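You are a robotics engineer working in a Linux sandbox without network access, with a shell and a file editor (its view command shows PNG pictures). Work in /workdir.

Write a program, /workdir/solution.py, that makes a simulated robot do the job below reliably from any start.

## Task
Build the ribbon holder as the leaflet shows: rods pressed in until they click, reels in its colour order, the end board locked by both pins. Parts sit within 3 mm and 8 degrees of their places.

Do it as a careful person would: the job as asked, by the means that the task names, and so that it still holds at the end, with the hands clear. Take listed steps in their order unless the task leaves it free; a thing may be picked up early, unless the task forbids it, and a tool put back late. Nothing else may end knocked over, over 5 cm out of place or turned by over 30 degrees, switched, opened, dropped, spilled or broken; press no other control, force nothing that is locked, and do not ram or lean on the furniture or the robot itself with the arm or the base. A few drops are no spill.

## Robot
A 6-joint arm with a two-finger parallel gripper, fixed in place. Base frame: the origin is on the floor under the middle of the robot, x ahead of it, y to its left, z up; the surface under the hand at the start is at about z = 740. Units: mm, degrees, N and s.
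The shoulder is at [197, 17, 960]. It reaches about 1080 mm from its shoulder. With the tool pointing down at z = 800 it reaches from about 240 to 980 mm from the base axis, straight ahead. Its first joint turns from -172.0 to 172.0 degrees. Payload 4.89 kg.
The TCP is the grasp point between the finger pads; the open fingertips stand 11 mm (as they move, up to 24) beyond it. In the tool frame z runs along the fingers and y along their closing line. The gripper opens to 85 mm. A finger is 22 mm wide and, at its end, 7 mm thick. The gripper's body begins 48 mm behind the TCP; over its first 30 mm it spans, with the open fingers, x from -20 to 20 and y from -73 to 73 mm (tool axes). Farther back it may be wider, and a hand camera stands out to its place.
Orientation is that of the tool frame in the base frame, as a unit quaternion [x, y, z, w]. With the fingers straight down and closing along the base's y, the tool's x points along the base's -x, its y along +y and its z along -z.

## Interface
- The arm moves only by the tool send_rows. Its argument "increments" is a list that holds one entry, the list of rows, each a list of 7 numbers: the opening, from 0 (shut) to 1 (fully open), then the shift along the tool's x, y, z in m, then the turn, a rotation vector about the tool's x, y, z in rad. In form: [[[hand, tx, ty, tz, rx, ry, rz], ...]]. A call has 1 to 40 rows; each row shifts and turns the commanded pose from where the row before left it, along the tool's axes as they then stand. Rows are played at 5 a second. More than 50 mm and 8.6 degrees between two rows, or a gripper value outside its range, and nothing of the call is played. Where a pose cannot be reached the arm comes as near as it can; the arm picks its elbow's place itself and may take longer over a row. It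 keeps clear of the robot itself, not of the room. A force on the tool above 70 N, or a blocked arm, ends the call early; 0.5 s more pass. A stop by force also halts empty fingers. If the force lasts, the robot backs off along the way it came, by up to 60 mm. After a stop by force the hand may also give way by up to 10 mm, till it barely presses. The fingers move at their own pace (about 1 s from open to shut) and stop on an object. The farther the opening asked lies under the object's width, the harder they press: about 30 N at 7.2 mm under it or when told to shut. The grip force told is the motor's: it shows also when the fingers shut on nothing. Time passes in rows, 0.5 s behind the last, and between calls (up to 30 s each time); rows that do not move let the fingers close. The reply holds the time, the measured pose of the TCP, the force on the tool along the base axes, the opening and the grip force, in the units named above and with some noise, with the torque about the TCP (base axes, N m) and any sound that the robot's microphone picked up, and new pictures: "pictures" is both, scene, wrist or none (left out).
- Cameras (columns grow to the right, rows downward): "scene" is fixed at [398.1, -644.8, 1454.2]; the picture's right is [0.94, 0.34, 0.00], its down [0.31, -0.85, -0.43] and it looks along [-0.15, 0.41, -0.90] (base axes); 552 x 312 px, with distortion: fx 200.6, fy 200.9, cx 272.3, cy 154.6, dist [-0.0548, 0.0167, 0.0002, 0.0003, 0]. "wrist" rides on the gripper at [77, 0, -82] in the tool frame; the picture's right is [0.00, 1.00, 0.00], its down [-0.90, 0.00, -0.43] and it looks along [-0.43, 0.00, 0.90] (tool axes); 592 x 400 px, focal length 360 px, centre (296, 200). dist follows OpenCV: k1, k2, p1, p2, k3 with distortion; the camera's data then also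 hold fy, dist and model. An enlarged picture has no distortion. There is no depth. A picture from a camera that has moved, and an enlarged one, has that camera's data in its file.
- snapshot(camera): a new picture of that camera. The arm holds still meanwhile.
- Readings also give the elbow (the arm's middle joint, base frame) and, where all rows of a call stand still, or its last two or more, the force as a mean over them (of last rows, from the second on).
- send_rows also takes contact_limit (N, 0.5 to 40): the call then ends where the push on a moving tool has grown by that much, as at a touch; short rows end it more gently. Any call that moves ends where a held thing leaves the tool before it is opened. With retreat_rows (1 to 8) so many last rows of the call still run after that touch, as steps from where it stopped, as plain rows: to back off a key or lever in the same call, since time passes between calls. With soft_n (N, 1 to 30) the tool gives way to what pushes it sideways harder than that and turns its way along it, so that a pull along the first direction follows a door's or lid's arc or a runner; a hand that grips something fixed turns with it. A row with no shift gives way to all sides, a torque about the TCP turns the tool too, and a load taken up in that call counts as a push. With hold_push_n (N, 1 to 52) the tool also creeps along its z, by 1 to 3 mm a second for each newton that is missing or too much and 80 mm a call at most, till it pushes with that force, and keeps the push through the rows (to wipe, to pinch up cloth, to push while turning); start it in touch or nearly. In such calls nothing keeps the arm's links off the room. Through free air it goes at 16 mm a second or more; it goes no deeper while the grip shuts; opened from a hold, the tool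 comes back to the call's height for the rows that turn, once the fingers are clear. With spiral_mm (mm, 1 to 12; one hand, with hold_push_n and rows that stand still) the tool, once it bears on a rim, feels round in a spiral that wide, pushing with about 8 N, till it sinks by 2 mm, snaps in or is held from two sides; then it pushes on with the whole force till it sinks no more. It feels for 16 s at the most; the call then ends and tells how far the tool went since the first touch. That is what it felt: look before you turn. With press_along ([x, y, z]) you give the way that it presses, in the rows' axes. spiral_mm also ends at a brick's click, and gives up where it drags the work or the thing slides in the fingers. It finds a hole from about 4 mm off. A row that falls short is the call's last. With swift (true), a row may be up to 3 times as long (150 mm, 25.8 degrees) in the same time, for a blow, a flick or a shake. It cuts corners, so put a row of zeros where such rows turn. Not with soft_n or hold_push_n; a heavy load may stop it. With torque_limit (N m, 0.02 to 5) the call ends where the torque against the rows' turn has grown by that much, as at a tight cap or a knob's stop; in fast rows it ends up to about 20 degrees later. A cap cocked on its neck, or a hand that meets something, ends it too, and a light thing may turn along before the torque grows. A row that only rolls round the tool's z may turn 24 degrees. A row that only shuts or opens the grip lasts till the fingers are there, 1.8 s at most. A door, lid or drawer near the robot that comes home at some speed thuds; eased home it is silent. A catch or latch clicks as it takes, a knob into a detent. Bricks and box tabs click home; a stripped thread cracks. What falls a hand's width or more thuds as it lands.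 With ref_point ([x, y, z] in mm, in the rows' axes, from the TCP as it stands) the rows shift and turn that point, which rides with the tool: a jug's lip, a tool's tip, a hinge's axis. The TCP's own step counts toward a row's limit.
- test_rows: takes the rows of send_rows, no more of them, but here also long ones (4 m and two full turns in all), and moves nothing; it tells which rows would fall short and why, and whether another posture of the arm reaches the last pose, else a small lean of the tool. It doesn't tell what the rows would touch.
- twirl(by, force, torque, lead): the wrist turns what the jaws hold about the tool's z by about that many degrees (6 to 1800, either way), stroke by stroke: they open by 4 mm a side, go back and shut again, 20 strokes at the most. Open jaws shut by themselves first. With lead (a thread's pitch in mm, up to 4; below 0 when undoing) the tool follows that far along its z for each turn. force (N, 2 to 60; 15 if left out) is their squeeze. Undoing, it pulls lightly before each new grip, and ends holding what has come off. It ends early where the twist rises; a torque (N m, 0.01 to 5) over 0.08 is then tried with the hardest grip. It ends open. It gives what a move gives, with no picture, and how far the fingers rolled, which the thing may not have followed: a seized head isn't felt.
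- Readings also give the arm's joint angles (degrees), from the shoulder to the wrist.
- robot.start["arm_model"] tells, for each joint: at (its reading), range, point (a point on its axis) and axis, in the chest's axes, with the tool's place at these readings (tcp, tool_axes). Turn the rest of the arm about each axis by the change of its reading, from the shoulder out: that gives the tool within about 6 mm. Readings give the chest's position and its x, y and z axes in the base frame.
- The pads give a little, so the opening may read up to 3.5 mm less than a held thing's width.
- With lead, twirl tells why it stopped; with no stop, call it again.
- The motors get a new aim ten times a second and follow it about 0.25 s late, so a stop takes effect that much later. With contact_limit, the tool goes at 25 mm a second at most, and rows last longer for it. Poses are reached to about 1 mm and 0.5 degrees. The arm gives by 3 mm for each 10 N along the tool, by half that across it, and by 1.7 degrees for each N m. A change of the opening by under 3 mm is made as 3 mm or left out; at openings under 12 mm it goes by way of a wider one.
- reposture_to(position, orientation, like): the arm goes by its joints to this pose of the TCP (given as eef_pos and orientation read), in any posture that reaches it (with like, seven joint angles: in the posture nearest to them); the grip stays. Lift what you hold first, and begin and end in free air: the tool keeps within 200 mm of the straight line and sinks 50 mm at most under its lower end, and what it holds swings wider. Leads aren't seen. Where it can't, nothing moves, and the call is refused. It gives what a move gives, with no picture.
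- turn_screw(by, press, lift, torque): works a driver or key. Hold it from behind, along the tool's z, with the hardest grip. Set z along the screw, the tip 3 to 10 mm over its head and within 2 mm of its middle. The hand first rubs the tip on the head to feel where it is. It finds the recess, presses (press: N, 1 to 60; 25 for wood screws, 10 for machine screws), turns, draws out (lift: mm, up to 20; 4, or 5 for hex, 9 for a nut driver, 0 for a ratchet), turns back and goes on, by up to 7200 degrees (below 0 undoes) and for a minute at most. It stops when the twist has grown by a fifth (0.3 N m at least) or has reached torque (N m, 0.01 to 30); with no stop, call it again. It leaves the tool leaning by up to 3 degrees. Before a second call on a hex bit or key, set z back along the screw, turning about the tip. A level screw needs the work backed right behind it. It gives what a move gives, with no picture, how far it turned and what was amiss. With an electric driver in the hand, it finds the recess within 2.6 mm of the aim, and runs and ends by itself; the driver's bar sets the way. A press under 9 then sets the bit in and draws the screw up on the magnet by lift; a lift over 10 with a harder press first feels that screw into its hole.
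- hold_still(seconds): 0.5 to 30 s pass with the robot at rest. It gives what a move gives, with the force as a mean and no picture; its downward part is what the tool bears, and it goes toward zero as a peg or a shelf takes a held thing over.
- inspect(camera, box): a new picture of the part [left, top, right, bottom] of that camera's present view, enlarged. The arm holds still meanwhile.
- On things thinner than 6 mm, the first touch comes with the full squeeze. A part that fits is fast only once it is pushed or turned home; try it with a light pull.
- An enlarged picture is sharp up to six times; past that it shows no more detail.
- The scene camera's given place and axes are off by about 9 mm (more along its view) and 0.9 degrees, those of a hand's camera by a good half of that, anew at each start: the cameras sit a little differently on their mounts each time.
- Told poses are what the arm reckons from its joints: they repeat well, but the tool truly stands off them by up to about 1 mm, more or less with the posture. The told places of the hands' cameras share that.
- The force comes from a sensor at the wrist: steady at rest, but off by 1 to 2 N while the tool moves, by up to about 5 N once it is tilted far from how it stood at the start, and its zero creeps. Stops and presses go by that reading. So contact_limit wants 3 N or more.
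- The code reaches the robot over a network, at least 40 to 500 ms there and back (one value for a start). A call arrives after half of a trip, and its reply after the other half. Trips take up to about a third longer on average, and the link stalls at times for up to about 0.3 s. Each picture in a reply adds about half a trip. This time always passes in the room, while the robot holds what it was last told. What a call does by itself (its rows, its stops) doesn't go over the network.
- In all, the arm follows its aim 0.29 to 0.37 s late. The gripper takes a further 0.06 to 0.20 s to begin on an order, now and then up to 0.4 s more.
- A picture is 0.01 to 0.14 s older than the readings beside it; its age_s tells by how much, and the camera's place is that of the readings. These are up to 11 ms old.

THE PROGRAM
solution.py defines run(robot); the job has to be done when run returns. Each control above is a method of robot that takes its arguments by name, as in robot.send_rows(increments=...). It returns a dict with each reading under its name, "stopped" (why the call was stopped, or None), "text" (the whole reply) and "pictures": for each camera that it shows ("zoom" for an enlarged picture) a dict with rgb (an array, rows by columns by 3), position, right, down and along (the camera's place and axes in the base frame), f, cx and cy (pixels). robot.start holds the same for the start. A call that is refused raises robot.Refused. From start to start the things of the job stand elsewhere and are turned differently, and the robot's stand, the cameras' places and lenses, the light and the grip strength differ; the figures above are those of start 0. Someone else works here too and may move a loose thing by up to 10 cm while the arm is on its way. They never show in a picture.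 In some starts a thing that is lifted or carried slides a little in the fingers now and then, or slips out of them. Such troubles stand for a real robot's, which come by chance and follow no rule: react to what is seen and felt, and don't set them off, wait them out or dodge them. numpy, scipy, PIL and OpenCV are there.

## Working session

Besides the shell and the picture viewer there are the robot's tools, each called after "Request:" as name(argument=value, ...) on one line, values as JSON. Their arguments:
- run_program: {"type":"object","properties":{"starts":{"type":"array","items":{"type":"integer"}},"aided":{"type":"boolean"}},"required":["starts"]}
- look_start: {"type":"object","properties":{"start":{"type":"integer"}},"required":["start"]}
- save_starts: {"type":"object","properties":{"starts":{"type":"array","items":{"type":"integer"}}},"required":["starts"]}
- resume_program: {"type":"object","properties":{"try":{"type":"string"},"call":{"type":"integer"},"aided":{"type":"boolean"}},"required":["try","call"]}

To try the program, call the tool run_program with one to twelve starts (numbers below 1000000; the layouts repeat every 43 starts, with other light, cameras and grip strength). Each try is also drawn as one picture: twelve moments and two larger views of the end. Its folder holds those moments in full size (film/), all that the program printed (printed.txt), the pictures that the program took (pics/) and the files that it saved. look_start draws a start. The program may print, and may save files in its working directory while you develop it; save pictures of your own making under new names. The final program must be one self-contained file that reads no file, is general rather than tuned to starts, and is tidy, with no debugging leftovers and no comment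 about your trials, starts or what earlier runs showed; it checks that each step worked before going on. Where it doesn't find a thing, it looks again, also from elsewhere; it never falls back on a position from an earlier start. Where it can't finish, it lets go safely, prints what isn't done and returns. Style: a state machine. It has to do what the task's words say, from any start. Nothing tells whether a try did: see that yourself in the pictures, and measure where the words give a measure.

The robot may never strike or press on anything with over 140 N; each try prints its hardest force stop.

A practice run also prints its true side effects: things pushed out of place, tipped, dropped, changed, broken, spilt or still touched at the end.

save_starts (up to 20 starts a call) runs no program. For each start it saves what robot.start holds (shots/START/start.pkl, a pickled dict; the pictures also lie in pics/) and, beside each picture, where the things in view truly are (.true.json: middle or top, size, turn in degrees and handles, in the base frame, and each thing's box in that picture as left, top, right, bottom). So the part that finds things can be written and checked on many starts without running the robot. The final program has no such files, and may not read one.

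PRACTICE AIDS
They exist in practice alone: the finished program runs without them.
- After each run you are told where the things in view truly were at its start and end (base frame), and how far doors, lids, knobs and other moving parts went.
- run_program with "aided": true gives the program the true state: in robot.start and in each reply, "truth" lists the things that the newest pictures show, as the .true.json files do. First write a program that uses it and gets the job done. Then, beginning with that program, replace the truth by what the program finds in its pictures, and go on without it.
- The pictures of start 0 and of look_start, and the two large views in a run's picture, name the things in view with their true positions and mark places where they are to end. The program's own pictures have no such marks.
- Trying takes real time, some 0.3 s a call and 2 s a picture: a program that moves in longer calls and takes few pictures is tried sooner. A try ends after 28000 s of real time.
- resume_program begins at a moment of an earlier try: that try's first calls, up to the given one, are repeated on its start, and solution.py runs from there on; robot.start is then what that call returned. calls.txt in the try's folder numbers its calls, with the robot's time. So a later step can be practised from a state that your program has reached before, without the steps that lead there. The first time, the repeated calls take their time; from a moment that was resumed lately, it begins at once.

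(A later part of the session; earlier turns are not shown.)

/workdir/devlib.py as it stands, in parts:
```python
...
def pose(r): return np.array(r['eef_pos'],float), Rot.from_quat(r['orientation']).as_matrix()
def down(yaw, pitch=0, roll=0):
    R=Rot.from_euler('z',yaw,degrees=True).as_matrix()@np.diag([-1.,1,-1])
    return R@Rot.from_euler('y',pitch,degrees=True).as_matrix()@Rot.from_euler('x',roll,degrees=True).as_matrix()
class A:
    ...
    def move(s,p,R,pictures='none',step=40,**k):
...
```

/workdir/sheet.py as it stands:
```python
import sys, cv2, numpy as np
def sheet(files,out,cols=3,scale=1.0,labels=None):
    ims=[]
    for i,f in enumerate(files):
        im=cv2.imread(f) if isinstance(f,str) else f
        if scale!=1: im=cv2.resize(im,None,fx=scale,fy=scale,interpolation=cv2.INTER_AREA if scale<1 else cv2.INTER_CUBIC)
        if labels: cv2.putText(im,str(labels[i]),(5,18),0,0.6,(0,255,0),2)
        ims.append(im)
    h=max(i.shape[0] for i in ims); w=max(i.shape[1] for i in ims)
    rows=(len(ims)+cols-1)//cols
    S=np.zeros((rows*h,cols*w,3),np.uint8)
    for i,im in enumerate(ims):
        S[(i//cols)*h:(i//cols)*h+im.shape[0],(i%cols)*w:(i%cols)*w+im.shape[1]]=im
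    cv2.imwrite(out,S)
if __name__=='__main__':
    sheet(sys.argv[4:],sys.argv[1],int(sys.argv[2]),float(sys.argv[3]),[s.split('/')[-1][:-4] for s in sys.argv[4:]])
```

View /workdir/tmp/a.png

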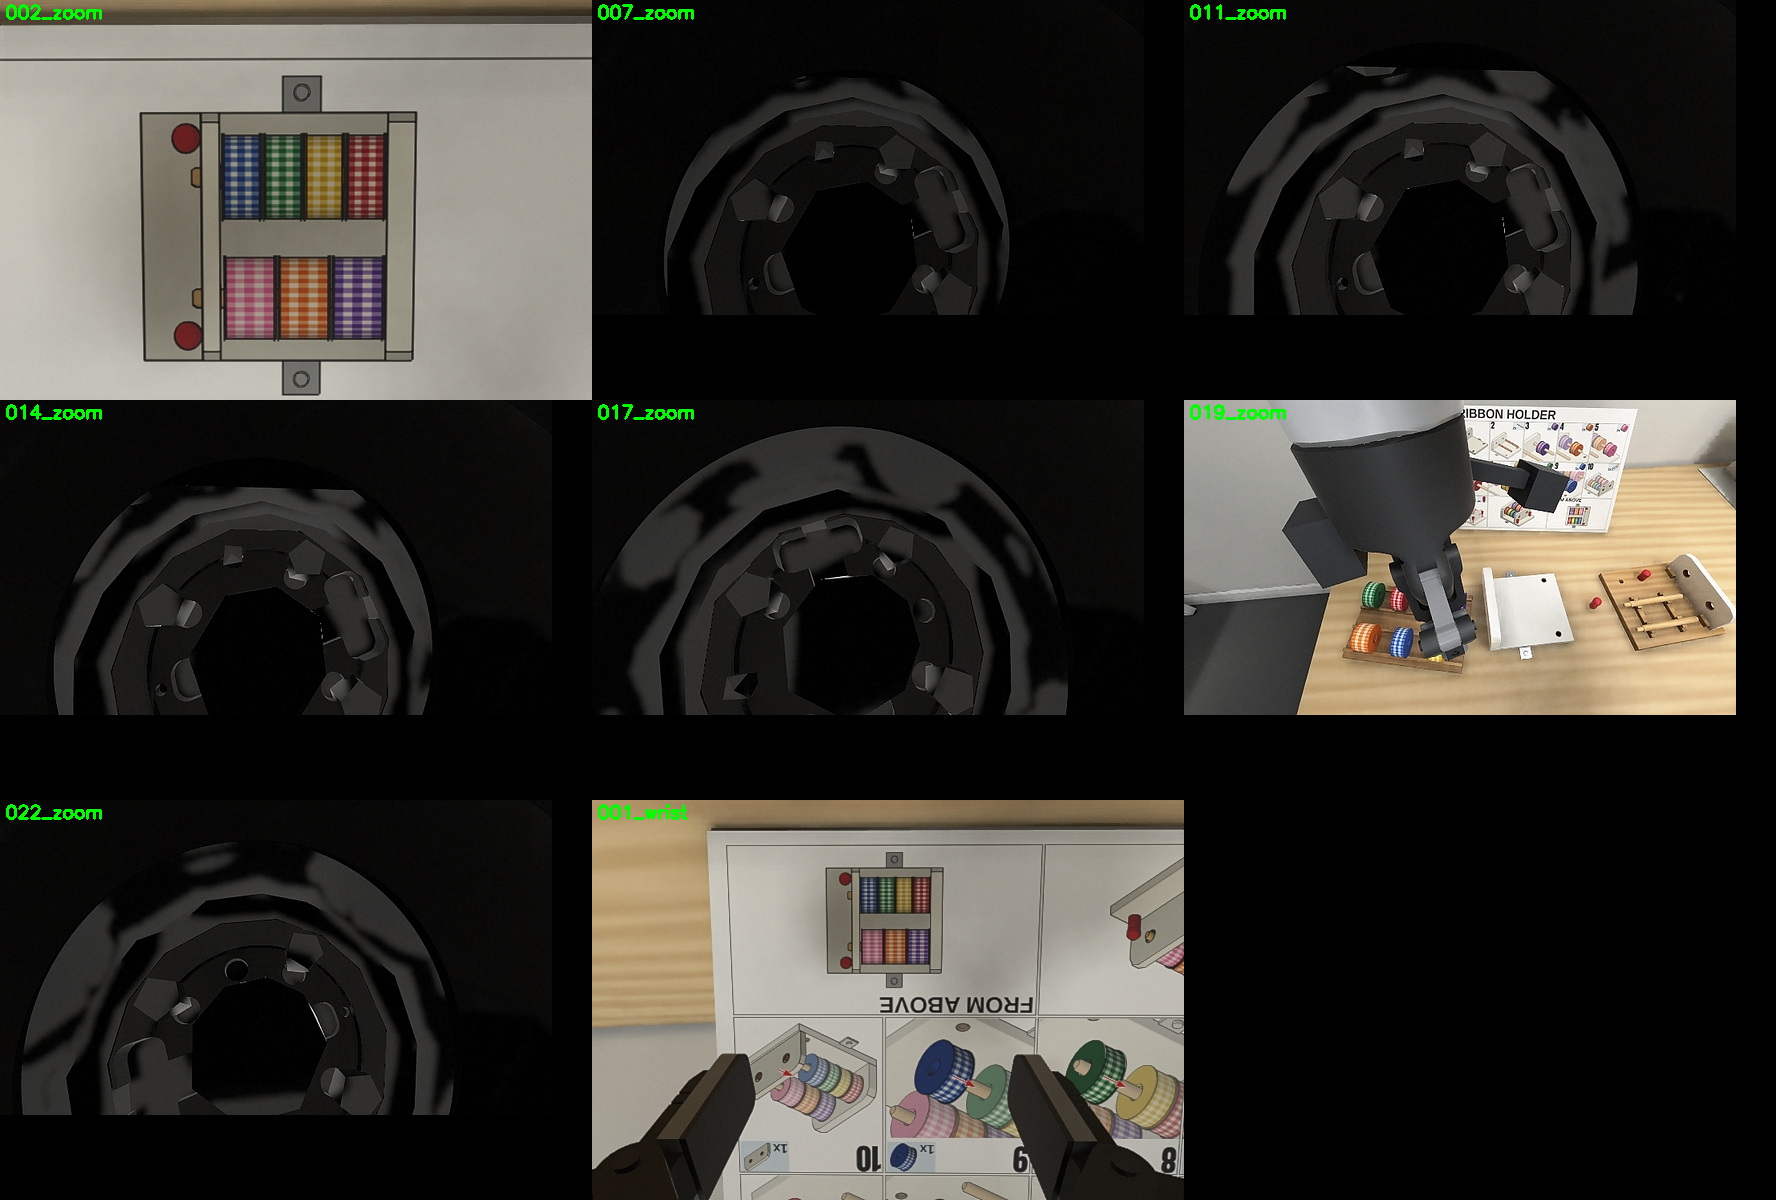

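```bash
cd /workdir; python3 - <<'E'
import cv2,numpy as np
im=cv2.imread('runs/008_start7/pics/002_zoom.png')
src=np.float32([[416.3,112.3],[412.7,359.8],[144.3,359.8],[140.3,113.0]])
S=8
dst=np.float32([[-18,-78],[-18,78],[156,78],[156,-78]])
dst=np.float32([[(u+25)*S,(85-v)*S] for u,v in dst])
W=cv2.warpPerspective(im,cv2.getPerspectiveTransform(src,dst),(190*S,170*S),flags=cv2.INTER_CUBIC)
g=W.max(2).astype(float)
for v in (38,-38,55):
    row=g[(85-v-8)*S:(85-v+8)*S].mean(0) if v!=55 else g[(85-70)*S:(85-68)*S].mean(0)
    d=row<0.5*(np.percentile(row,75)+row.min()); e=np.flatnonzero(np.diff(d.astype(int)))/S-25
    print(v,[(round(a,1),round(b,1),round((a+b)/2,1)) for a,b in zip(e[::2],e[1::2])])
E
cat devlib.py > solution.py; cat >> solution.py <<'E'
def run(robot):
    a=A(robot)
    a.move([520,400,1050],down(45))
    c=robot.start['pictures']['scene']
    P=np.array([540,480,1010.])
    def zoom(half=125):
        p,R=pose(a.r)
        d=p-R[:,2]*70-c['position']; z=d@c['along']; u=c['cx']+c['f']*(d@c['right'])/z; v=c['cy']+c['f']*(d@c['down'])/z; h=half*c['f']/z
        robot.inspect(camera='scene',box=[int(max(0,u-h*1.5)),int(max(0,v-h)),int(min(552,u+h*1.5)),int(min(312,v+h))])
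        pickle.dump(a.r,open(f'g{a.n}.pkl','wb')); a.n+=1
    for hand in (1,54/85,12/85):
        a.hand=hand
        a.move(P,down(0,35)); a.move(P,down(0,35)); zoom()
    a.move(P,down(90,0,-35)); zoom()
    a.move(P,down(90,0,35)); zoom()
    a.move(P,down(170,-35)); zoom()
E
```

```text
38 [(np.float64(-18.2), np.float64(-17.0), np.float64(-17.6)), (np.float64(-0.6), np.float64(3.4), np.float64(1.4)), (np.float64(32.4), np.float64(37.6), np.float64(35.0)), (np.float64(67.6), np.float64(72.4), np.float64(70.0)), (np.float64(102.4), np.float64(104.8), np.float64(103.6)), (np.float64(105.6), np.float64(107.1), np.float64(106.4)), (np.float64(117.4), np.float64(119.2), np.float64(118.3)), (np.float64(123.6), np.float64(124.8), np.float64(124.2)), (np.float64(155.1), np.float64(156.8), np.float64(155.9))]
-38 [(np.float64(-18.2), np.float64(-17.0), np.float64(-17.6)), (np.float64(-0.6), np.float64(3.1), np.float64(1.2)), (np.float64(24.1), np.float64(29.2), np.float64(26.7)), (np.float64(50.6), np.float64(59.6), np.float64(55.1)), (np.float64(64.6), np.float64(68.5), np.float64(66.6)), (np.float64(73.5), np.float64(82.1), np.float64(77.8)), (np.float64(102.6), np.float64(107.1), np.float64(104.9)), (np.float64(117.4), np.float64(119.1), np.float64(118.2)), (np.float64(123.6), np.float64(124.5), np.float64(124.1)), (np.float64(155.1), np.float64(156.6), np.float64(155.9))]
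55 [(np.float64(-18.2), np.float64(-17.0), np.float64(-17.6)), (np.float64(-0.6), np.float64(0.8), np.float64(0.1)), (np.float64(105.9), np.float64(107.1), np.float64(106.5)), (np.float64(117.5), np.float64(119.0), np.float64(118.2)), (np.float64(121.6), np.float64(124.0), np.float64(122.8)), (np.float64(131.4), np.float64(134.0), np.float64(132.7)), (np.float64(155.1), np.float64(156.6), np.float64(155.9))]
```

Request:
run_program(starts=[7])

```text
start 7: the program ran to its end; ended at 20 s after 16 calls; force stops 0; side effects: none; picture: runs/009_start7/film.png
truly, at the start (base frame, mm): locking pin middle [416.0, 227.0, 761.0], turned -9.0 degrees; locking pin middle [468.0, 91.0, 766.0], turned -86.0 degrees; end board middle [416.0, 3.0, 791.0], turned -86.0 degrees; red ribbon reel middle [465.0, 646.0, 776.0], turned 160.0 degrees; yellow ribbon reel middle [357.0, 566.0, 776.0], turned 160.0 degrees; green ribbon reel middle [478.0, 705.0, 776.0], turned 160.0 degrees; blue ribbon reel middle [373.0, 636.0, 776.0], turned 160.0 degrees; purple ribbon reel middle [439.0, 527.0, 776.0], turned 160.0 degrees; orange ribbon reel middle [388.0, 707.0, 776.0], turned 160.0 degrees; pink ribbon reel middle [452.0, 589.0, 776.0], turned 160.0 degrees; holder rod middle [356.0, 98.0, 771.0], turned 92.0 degrees; holder rod middle [408.0, 102.0, 771.0], turned 92.0 degrees; rod rest middle [411.0, 75.0, 755.0], turned -86.0 degrees; ribbon holder leaflet middle [738.0, 305.0, 873.0], turned -97.0 degrees
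truly, at the end (base frame, mm): locking pin middle [416.0, 227.0, 761.0], turned -9.0 degrees; locking pin middle [468.0, 91.0, 766.0], turned -86.0 degrees; end board middle [416.0, 3.0, 791.0], turned -86.0 degrees; red ribbon reel middle [465.0, 646.0, 776.0], turned 160.0 degrees; yellow ribbon reel middle [357.0, 566.0, 776.0], turned 160.0 degrees; green ribbon reel middle [478.0, 705.0, 776.0], turned 160.0 degrees; blue ribbon reel middle [373.0, 636.0, 776.0], turned 160.0 degrees; purple ribbon reel middle [439.0, 527.0, 776.0], turned 160.0 degrees; orange ribbon reel middle [388.0, 707.0, 776.0], turned 160.0 degrees; pink ribbon reel middle [452.0, 589.0, 776.0], turned 160.0 degrees; holder rod middle [356.0, 98.0, 771.0], turned 92.0 degrees; holder rod middle [408.0, 102.0, 771.0], turned 92.0 degrees; ribbon holder leaflet middle [738.0, 305.0, 873.0], turned -97.0 degrees; reel cradle middle [416.0, 627.0, 748.0], turned -103.0 degrees
[ 520  400 1050] [519.6, 400.1, 1049.7] None 1.9 0.26 [0.7, -0.1, 0.0] 85.2
[ 540.  480. 1010.] [540.4, 480.2, 1010.7] None 4.3 0.35 [-0.1, -0.1, -0.5] 85.2
[ 540.  480. 1010.] [540.6, 479.6, 1009.1] None 5.3 0.4 [0.2, 0.4, -0.2] 85.2
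[ 540.  480. 1010.] [539.5, 480.0, 1010.3] None 7.0 0.28 [-0.5, -0.1, 0.2] 54.4
[ 540.  480. 1010.] [540.5, 479.8, 1010.5] None 8.0 0.58 [0.4, 0.2, 0.3] 54.4
[ 540.  480. 1010.] [539.6, 480.1, 1009.3] None 9.7 0.31 [0.0, 0.2, 0.5] 12.0
[ 540.  480. 1010.] [539.5, 480.0, 1010.6] None 10.7 0.31 [-0.3, 0.0, -0.2] 12.0
[ 540.  480. 1010.] [540.4, 479.9, 1010.1] None 14.0 0.3 [-0.1, 0.4, 0.1] 12.0
[ 540.  480. 1010.] [540.1, 480.3, 1009.9] None 16.7 0.08 [-0.5, 0.0, 1.2] 12.0
[ 540.  480. 1010.] [540.1, 480.1, 1010.5] None 20.2 0.22 [0.0, -0.4, 0.2] 12.0
```

```bash
cd /workdir; python3 sheet.py tmp/a.png 3 1 $(ls runs/009_start7/pics/*zoom.png)
```

```text
(no output)
```

View /workdir/tmp/a.png

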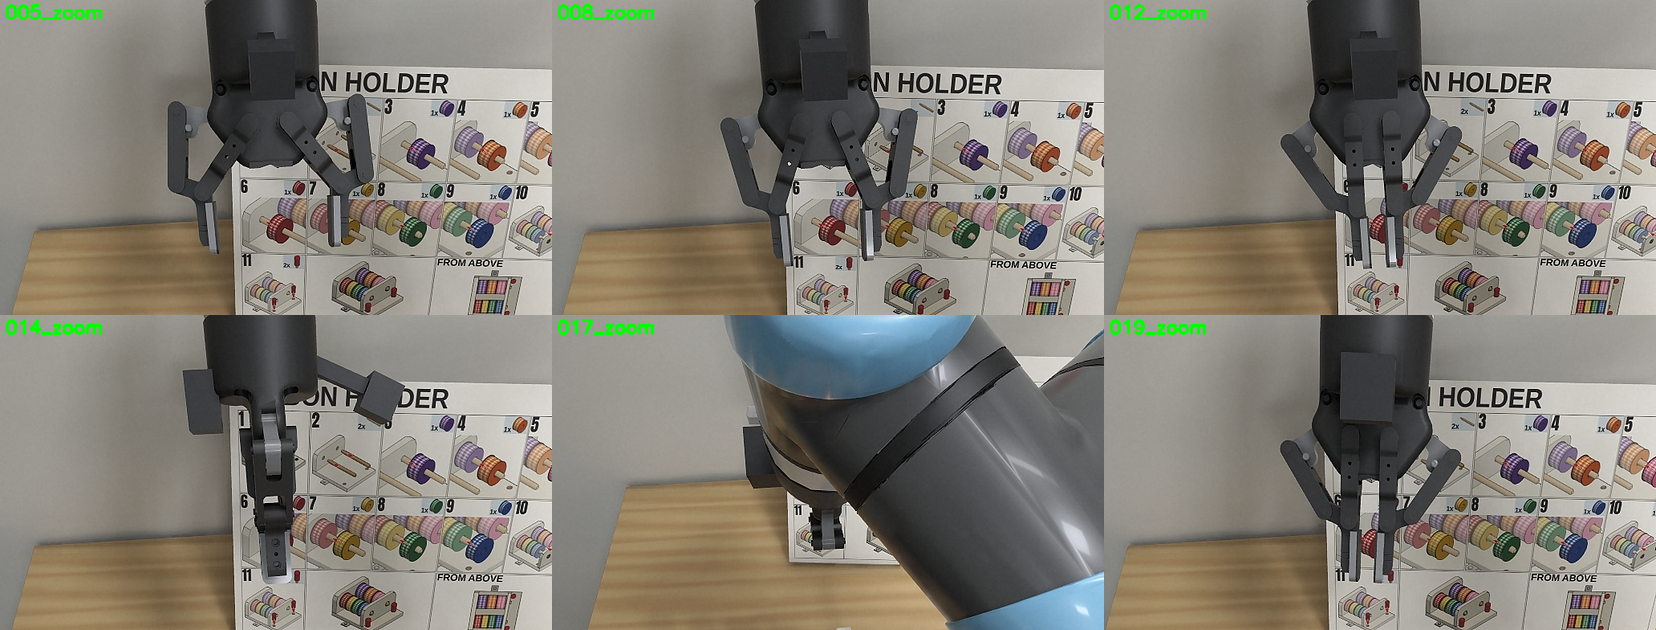

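```bash
cd /workdir; python3 - <<'E'
import cv2,numpy as np,pickle,json
from devlib import pose
out=[]
for g,n,ax in((0,'005',1),(1,'008',1),(2,'012',1),(3,'014',0)):
    r=pickle.load(open(f'runs/009_start7/g{g}.pkl','rb')); p,R=pose(r)
    c=json.load(open(f'runs/009_start7/pics/{n}_zoom.json')); im=cv2.imread(f'runs/009_start7/pics/{n}_zoom.png')
    S=3.5; a,z=np.meshgrid(np.arange(-110,110,1/S),np.arange(-140,40,1/S))
    X=p+a[...,None]*R[:,ax]+z[...,None]*R[:,2]-c['position']
    u=c['f']*(X@c['right'])/(X@c['along'])+c['cx']-.5; v=c['f']*(X@c['down'])/(X@c['along'])+c['cy']-.5
    W=cv2.remap(im,u.astype('f'),v.astype('f'),cv2.INTER_CUBIC); W=(255*(W/255.)**.6).astype('uint8')
    for t in range(-100,101,20): cv2.line(W,(int((t+110)*S),0),(int((t+110)*S),999),(0,200,0),1); cv2.putText(W,str(t),(int((t+110)*S),12),0,.4,(0,0,255))
    for t in range(-120,41,20): cv2.line(W,(0,int((t+140)*S)),(999,int((t+140)*S)),(0,200,0),1); cv2.putText(W,str(t),(0,int((t+140)*S)),0,.4,(0,0,255))
    out.append(W)
from sheet import sheet
sheet(out,'tmp/a.png',2)
E
```

```text
(no output)
```

View /workdir/tmp/a.png

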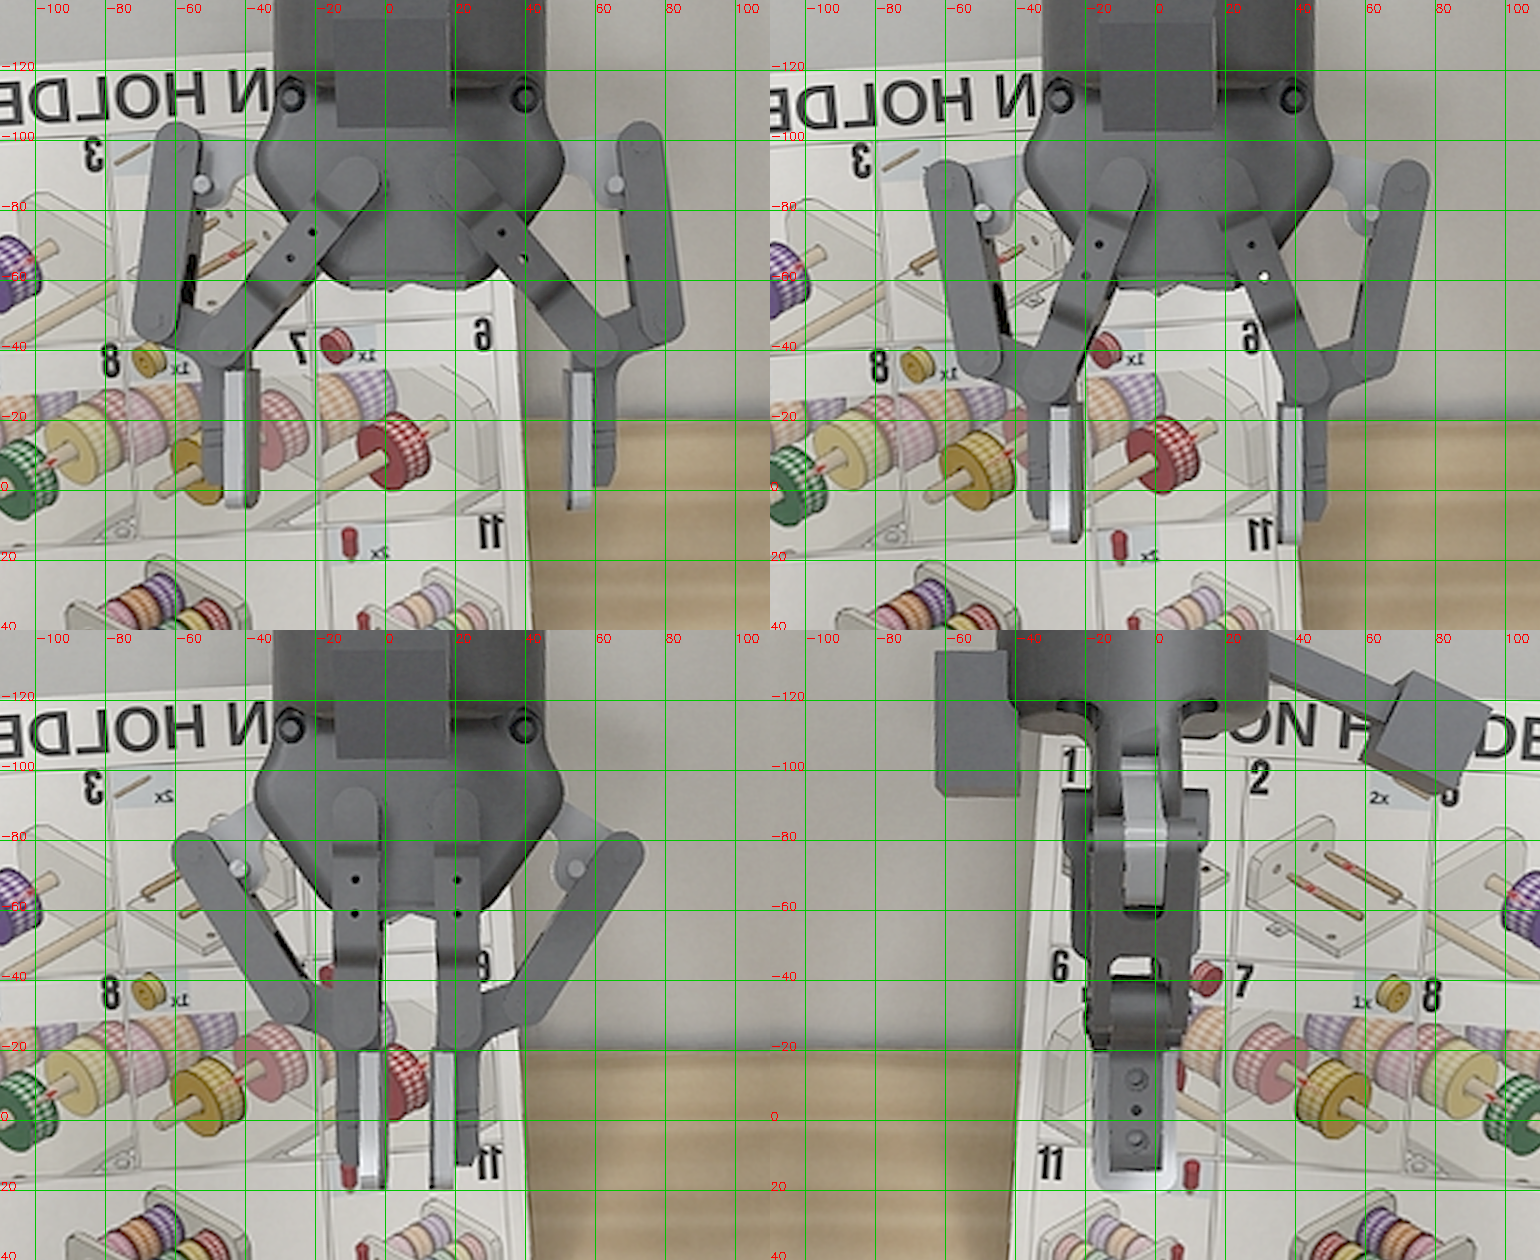

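```bash
cd /workdir; df -h . | tail -1; python3 - <<'E'
import pickle,numpy as np
from devlib import pose
from scipy.spatial.transform import Rotation as Rot
A=[]
for s in range(43):
    d=pickle.load(open(f'shots/{s}/start.pkl','rb')); p,R=pose(d); c=d['pictures']['wrist']
    A.append(np.r_[R.T@(c['position']-p),R.T@c['along'],R.T@c['right']])
A=np.array(A); print(A.mean(0).round(4),A.std(0).round(4))
print(d['arm_model'])
E
grep -h "stopped in" runs/007_start7/printed.txt | cut -c150-; sed -n 1,60p runs/007_start7/printed.txt | grep -A3 "31.1" | cut -c200-700
```

```text
/dev/vda        252G  1.5G   80G   2% /
[ 7.68504e+01  1.32200e-01 -8.18290e+01 -4.30200e-01  1.00000e-04
  9.02700e-01 -0.00000e+00  1.00000e+00 -1.00000e-04] [6.108e-01 6.026e-01 1.576e-01 8.000e-04 9.000e-04 4.000e-04 8.000e-04
 0.000e+00 9.000e-04]
{'at': [32.29, -0.74, 0.0, 96.2, 95.43, 89.98, 32.29], 'range': [[-170.0, 170.0], [-95.0, 112.0], [0.0, 0.0], [2.0, 164.0], [-66.0, 273.0], [-170.0, 170.0], [-175.0, 175.0]], 'point': [[60.0, 0.0, 0.0], [-13.7, 116.7, 0.0], [-13.7, 116.7, 0.0], [51.6, 3.0, 425.0], [381.5, 211.5, 387.7], [313.6, 318.8, 387.7], [398.1, 372.2, 287.6]], 'axis': [[0.0, 0.0, 1.0], [-0.5342, 0.8453, 0.0], [0.0, 0.0, 0.0], [-0.5342, 0.8453, 0.0], [0.5342, -0.8453, 0.0], [-0.8453, -0.5342, 0.0004], [-0.0005, 0.0, -1.0]], 'slides': [False, False, False, False, False, False, False], 'tcp': [398.0, 372.2, 145.6], 'tool_axes': [[-1.0, 0.0, 0.0005], [0.0, 1.0, 0.0], [-0.0005, 0.0, -1.0]]}
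36.0 | stopped in row 7: the force on the tool changed by as much as was asked; the commanded pose now lies on the row's line, as far along as the tool got stopped in row 7: the force on the tool changed by as much as was asked; the commanded pose now lies on the row's line, as far along as the tool got
nged by as much as was asked; the commanded pose now lies on the row's line, as far along as the tool got stopped in row 7: the force on the tool changed by as much as was asked; the commanded pose now lies on the row's line, as far along as the tool got
```

```bash
cd /workdir; python3 - <<'E'
import pickle,numpy as np
from devlib import pose
for f in ['shots/7/start.pkl','runs/005_start7/leaf.pkl','runs/005_start7/h1.pkl','runs/005_start7/h2.pkl']:
    d=pickle.load(open(f,'rb')); p,R=pose(d); c=d['pictures']['wrist']
    print(np.r_[R.T@(c['position']-p),R.T@c['along'],R.T@c['right']].round(4))
for s in range(0,43,4):
    d=pickle.load(open(f'shots/{s}/start.pkl','rb')); p,R=pose(d); c=d['pictures']['wrist']
    print(s,p,(R.T@(c['position']-p)).round(2),np.round(np.array(d['arm_model']['tcp'])+d['chest position']-p,2))
E
```

```text
[ 7.770e+01 -1.000e-01 -8.190e+01 -4.298e-01  1.000e-04  9.029e-01
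  0.000e+00  1.000e+00 -1.000e-04]
[ 7.73463e+01 -9.88000e-02 -8.21430e+01 -4.31000e-01 -3.00000e-04
  9.02300e-01  6.00000e-04  1.00000e+00  5.00000e-04]
[ 7.71844e+01  6.84400e-01 -8.18103e+01 -4.30600e-01  1.00000e-04
  9.02500e-01 -5.00000e-04  1.00000e+00 -3.00000e-04]
[ 7.70231e+01  7.53900e-01 -8.18507e+01 -4.29400e-01  1.10000e-03
  9.03100e-01 -1.00000e-04  1.00000e+00 -1.30000e-03]
0 [ 254.8 -486.6 1046.6] [ 76.2   0.1 -81.7] [-0.1  0.1  0.1]
4 [  51.2  486.3 1031.2] [ 76.1  -0.8 -81.7] [ 0.1 -0.3 -0.2]
8 [ 371.  -369.5 1013.8] [ 76.4    0.66 -81.6 ] [ 0.   0.  -0.1]
12 [ 529.3  173.1 1077.5] [ 77.6  -0.5 -81.9] [0.2 0.1 0. ]
16 [ 394.3 -288.9 1112.9] [ 76.8   0.8 -81.7] [0.  0.2 0.1]
20 [ 522.5  202.1 1036.8] [ 76.86  -0.7  -82.15] [ 0.   0.  -0.3]
24 [ 554.1   85.2 1067.5] [ 77.44   0.9  -81.76] [-0.2  0.1  0.3]
28 [ 406.   312.4 1106.1] [ 76.34   0.35 -82.05] [-0.2  0.1  0.1]
32 [ 316.5 -558.7 1079.5] [ 77.07   0.86 -81.94] [ 0.   0.  -0.1]
36 [ 514.8 -381.3 1037.4] [ 7.80e+01  6.00e-02 -8.19e+01] [-0.1  0.  -0.1]
40 [ 491.  -230.7 1018.6] [ 76.66   1.15 -81.65] [ 0.   0.1 -0.3]
```

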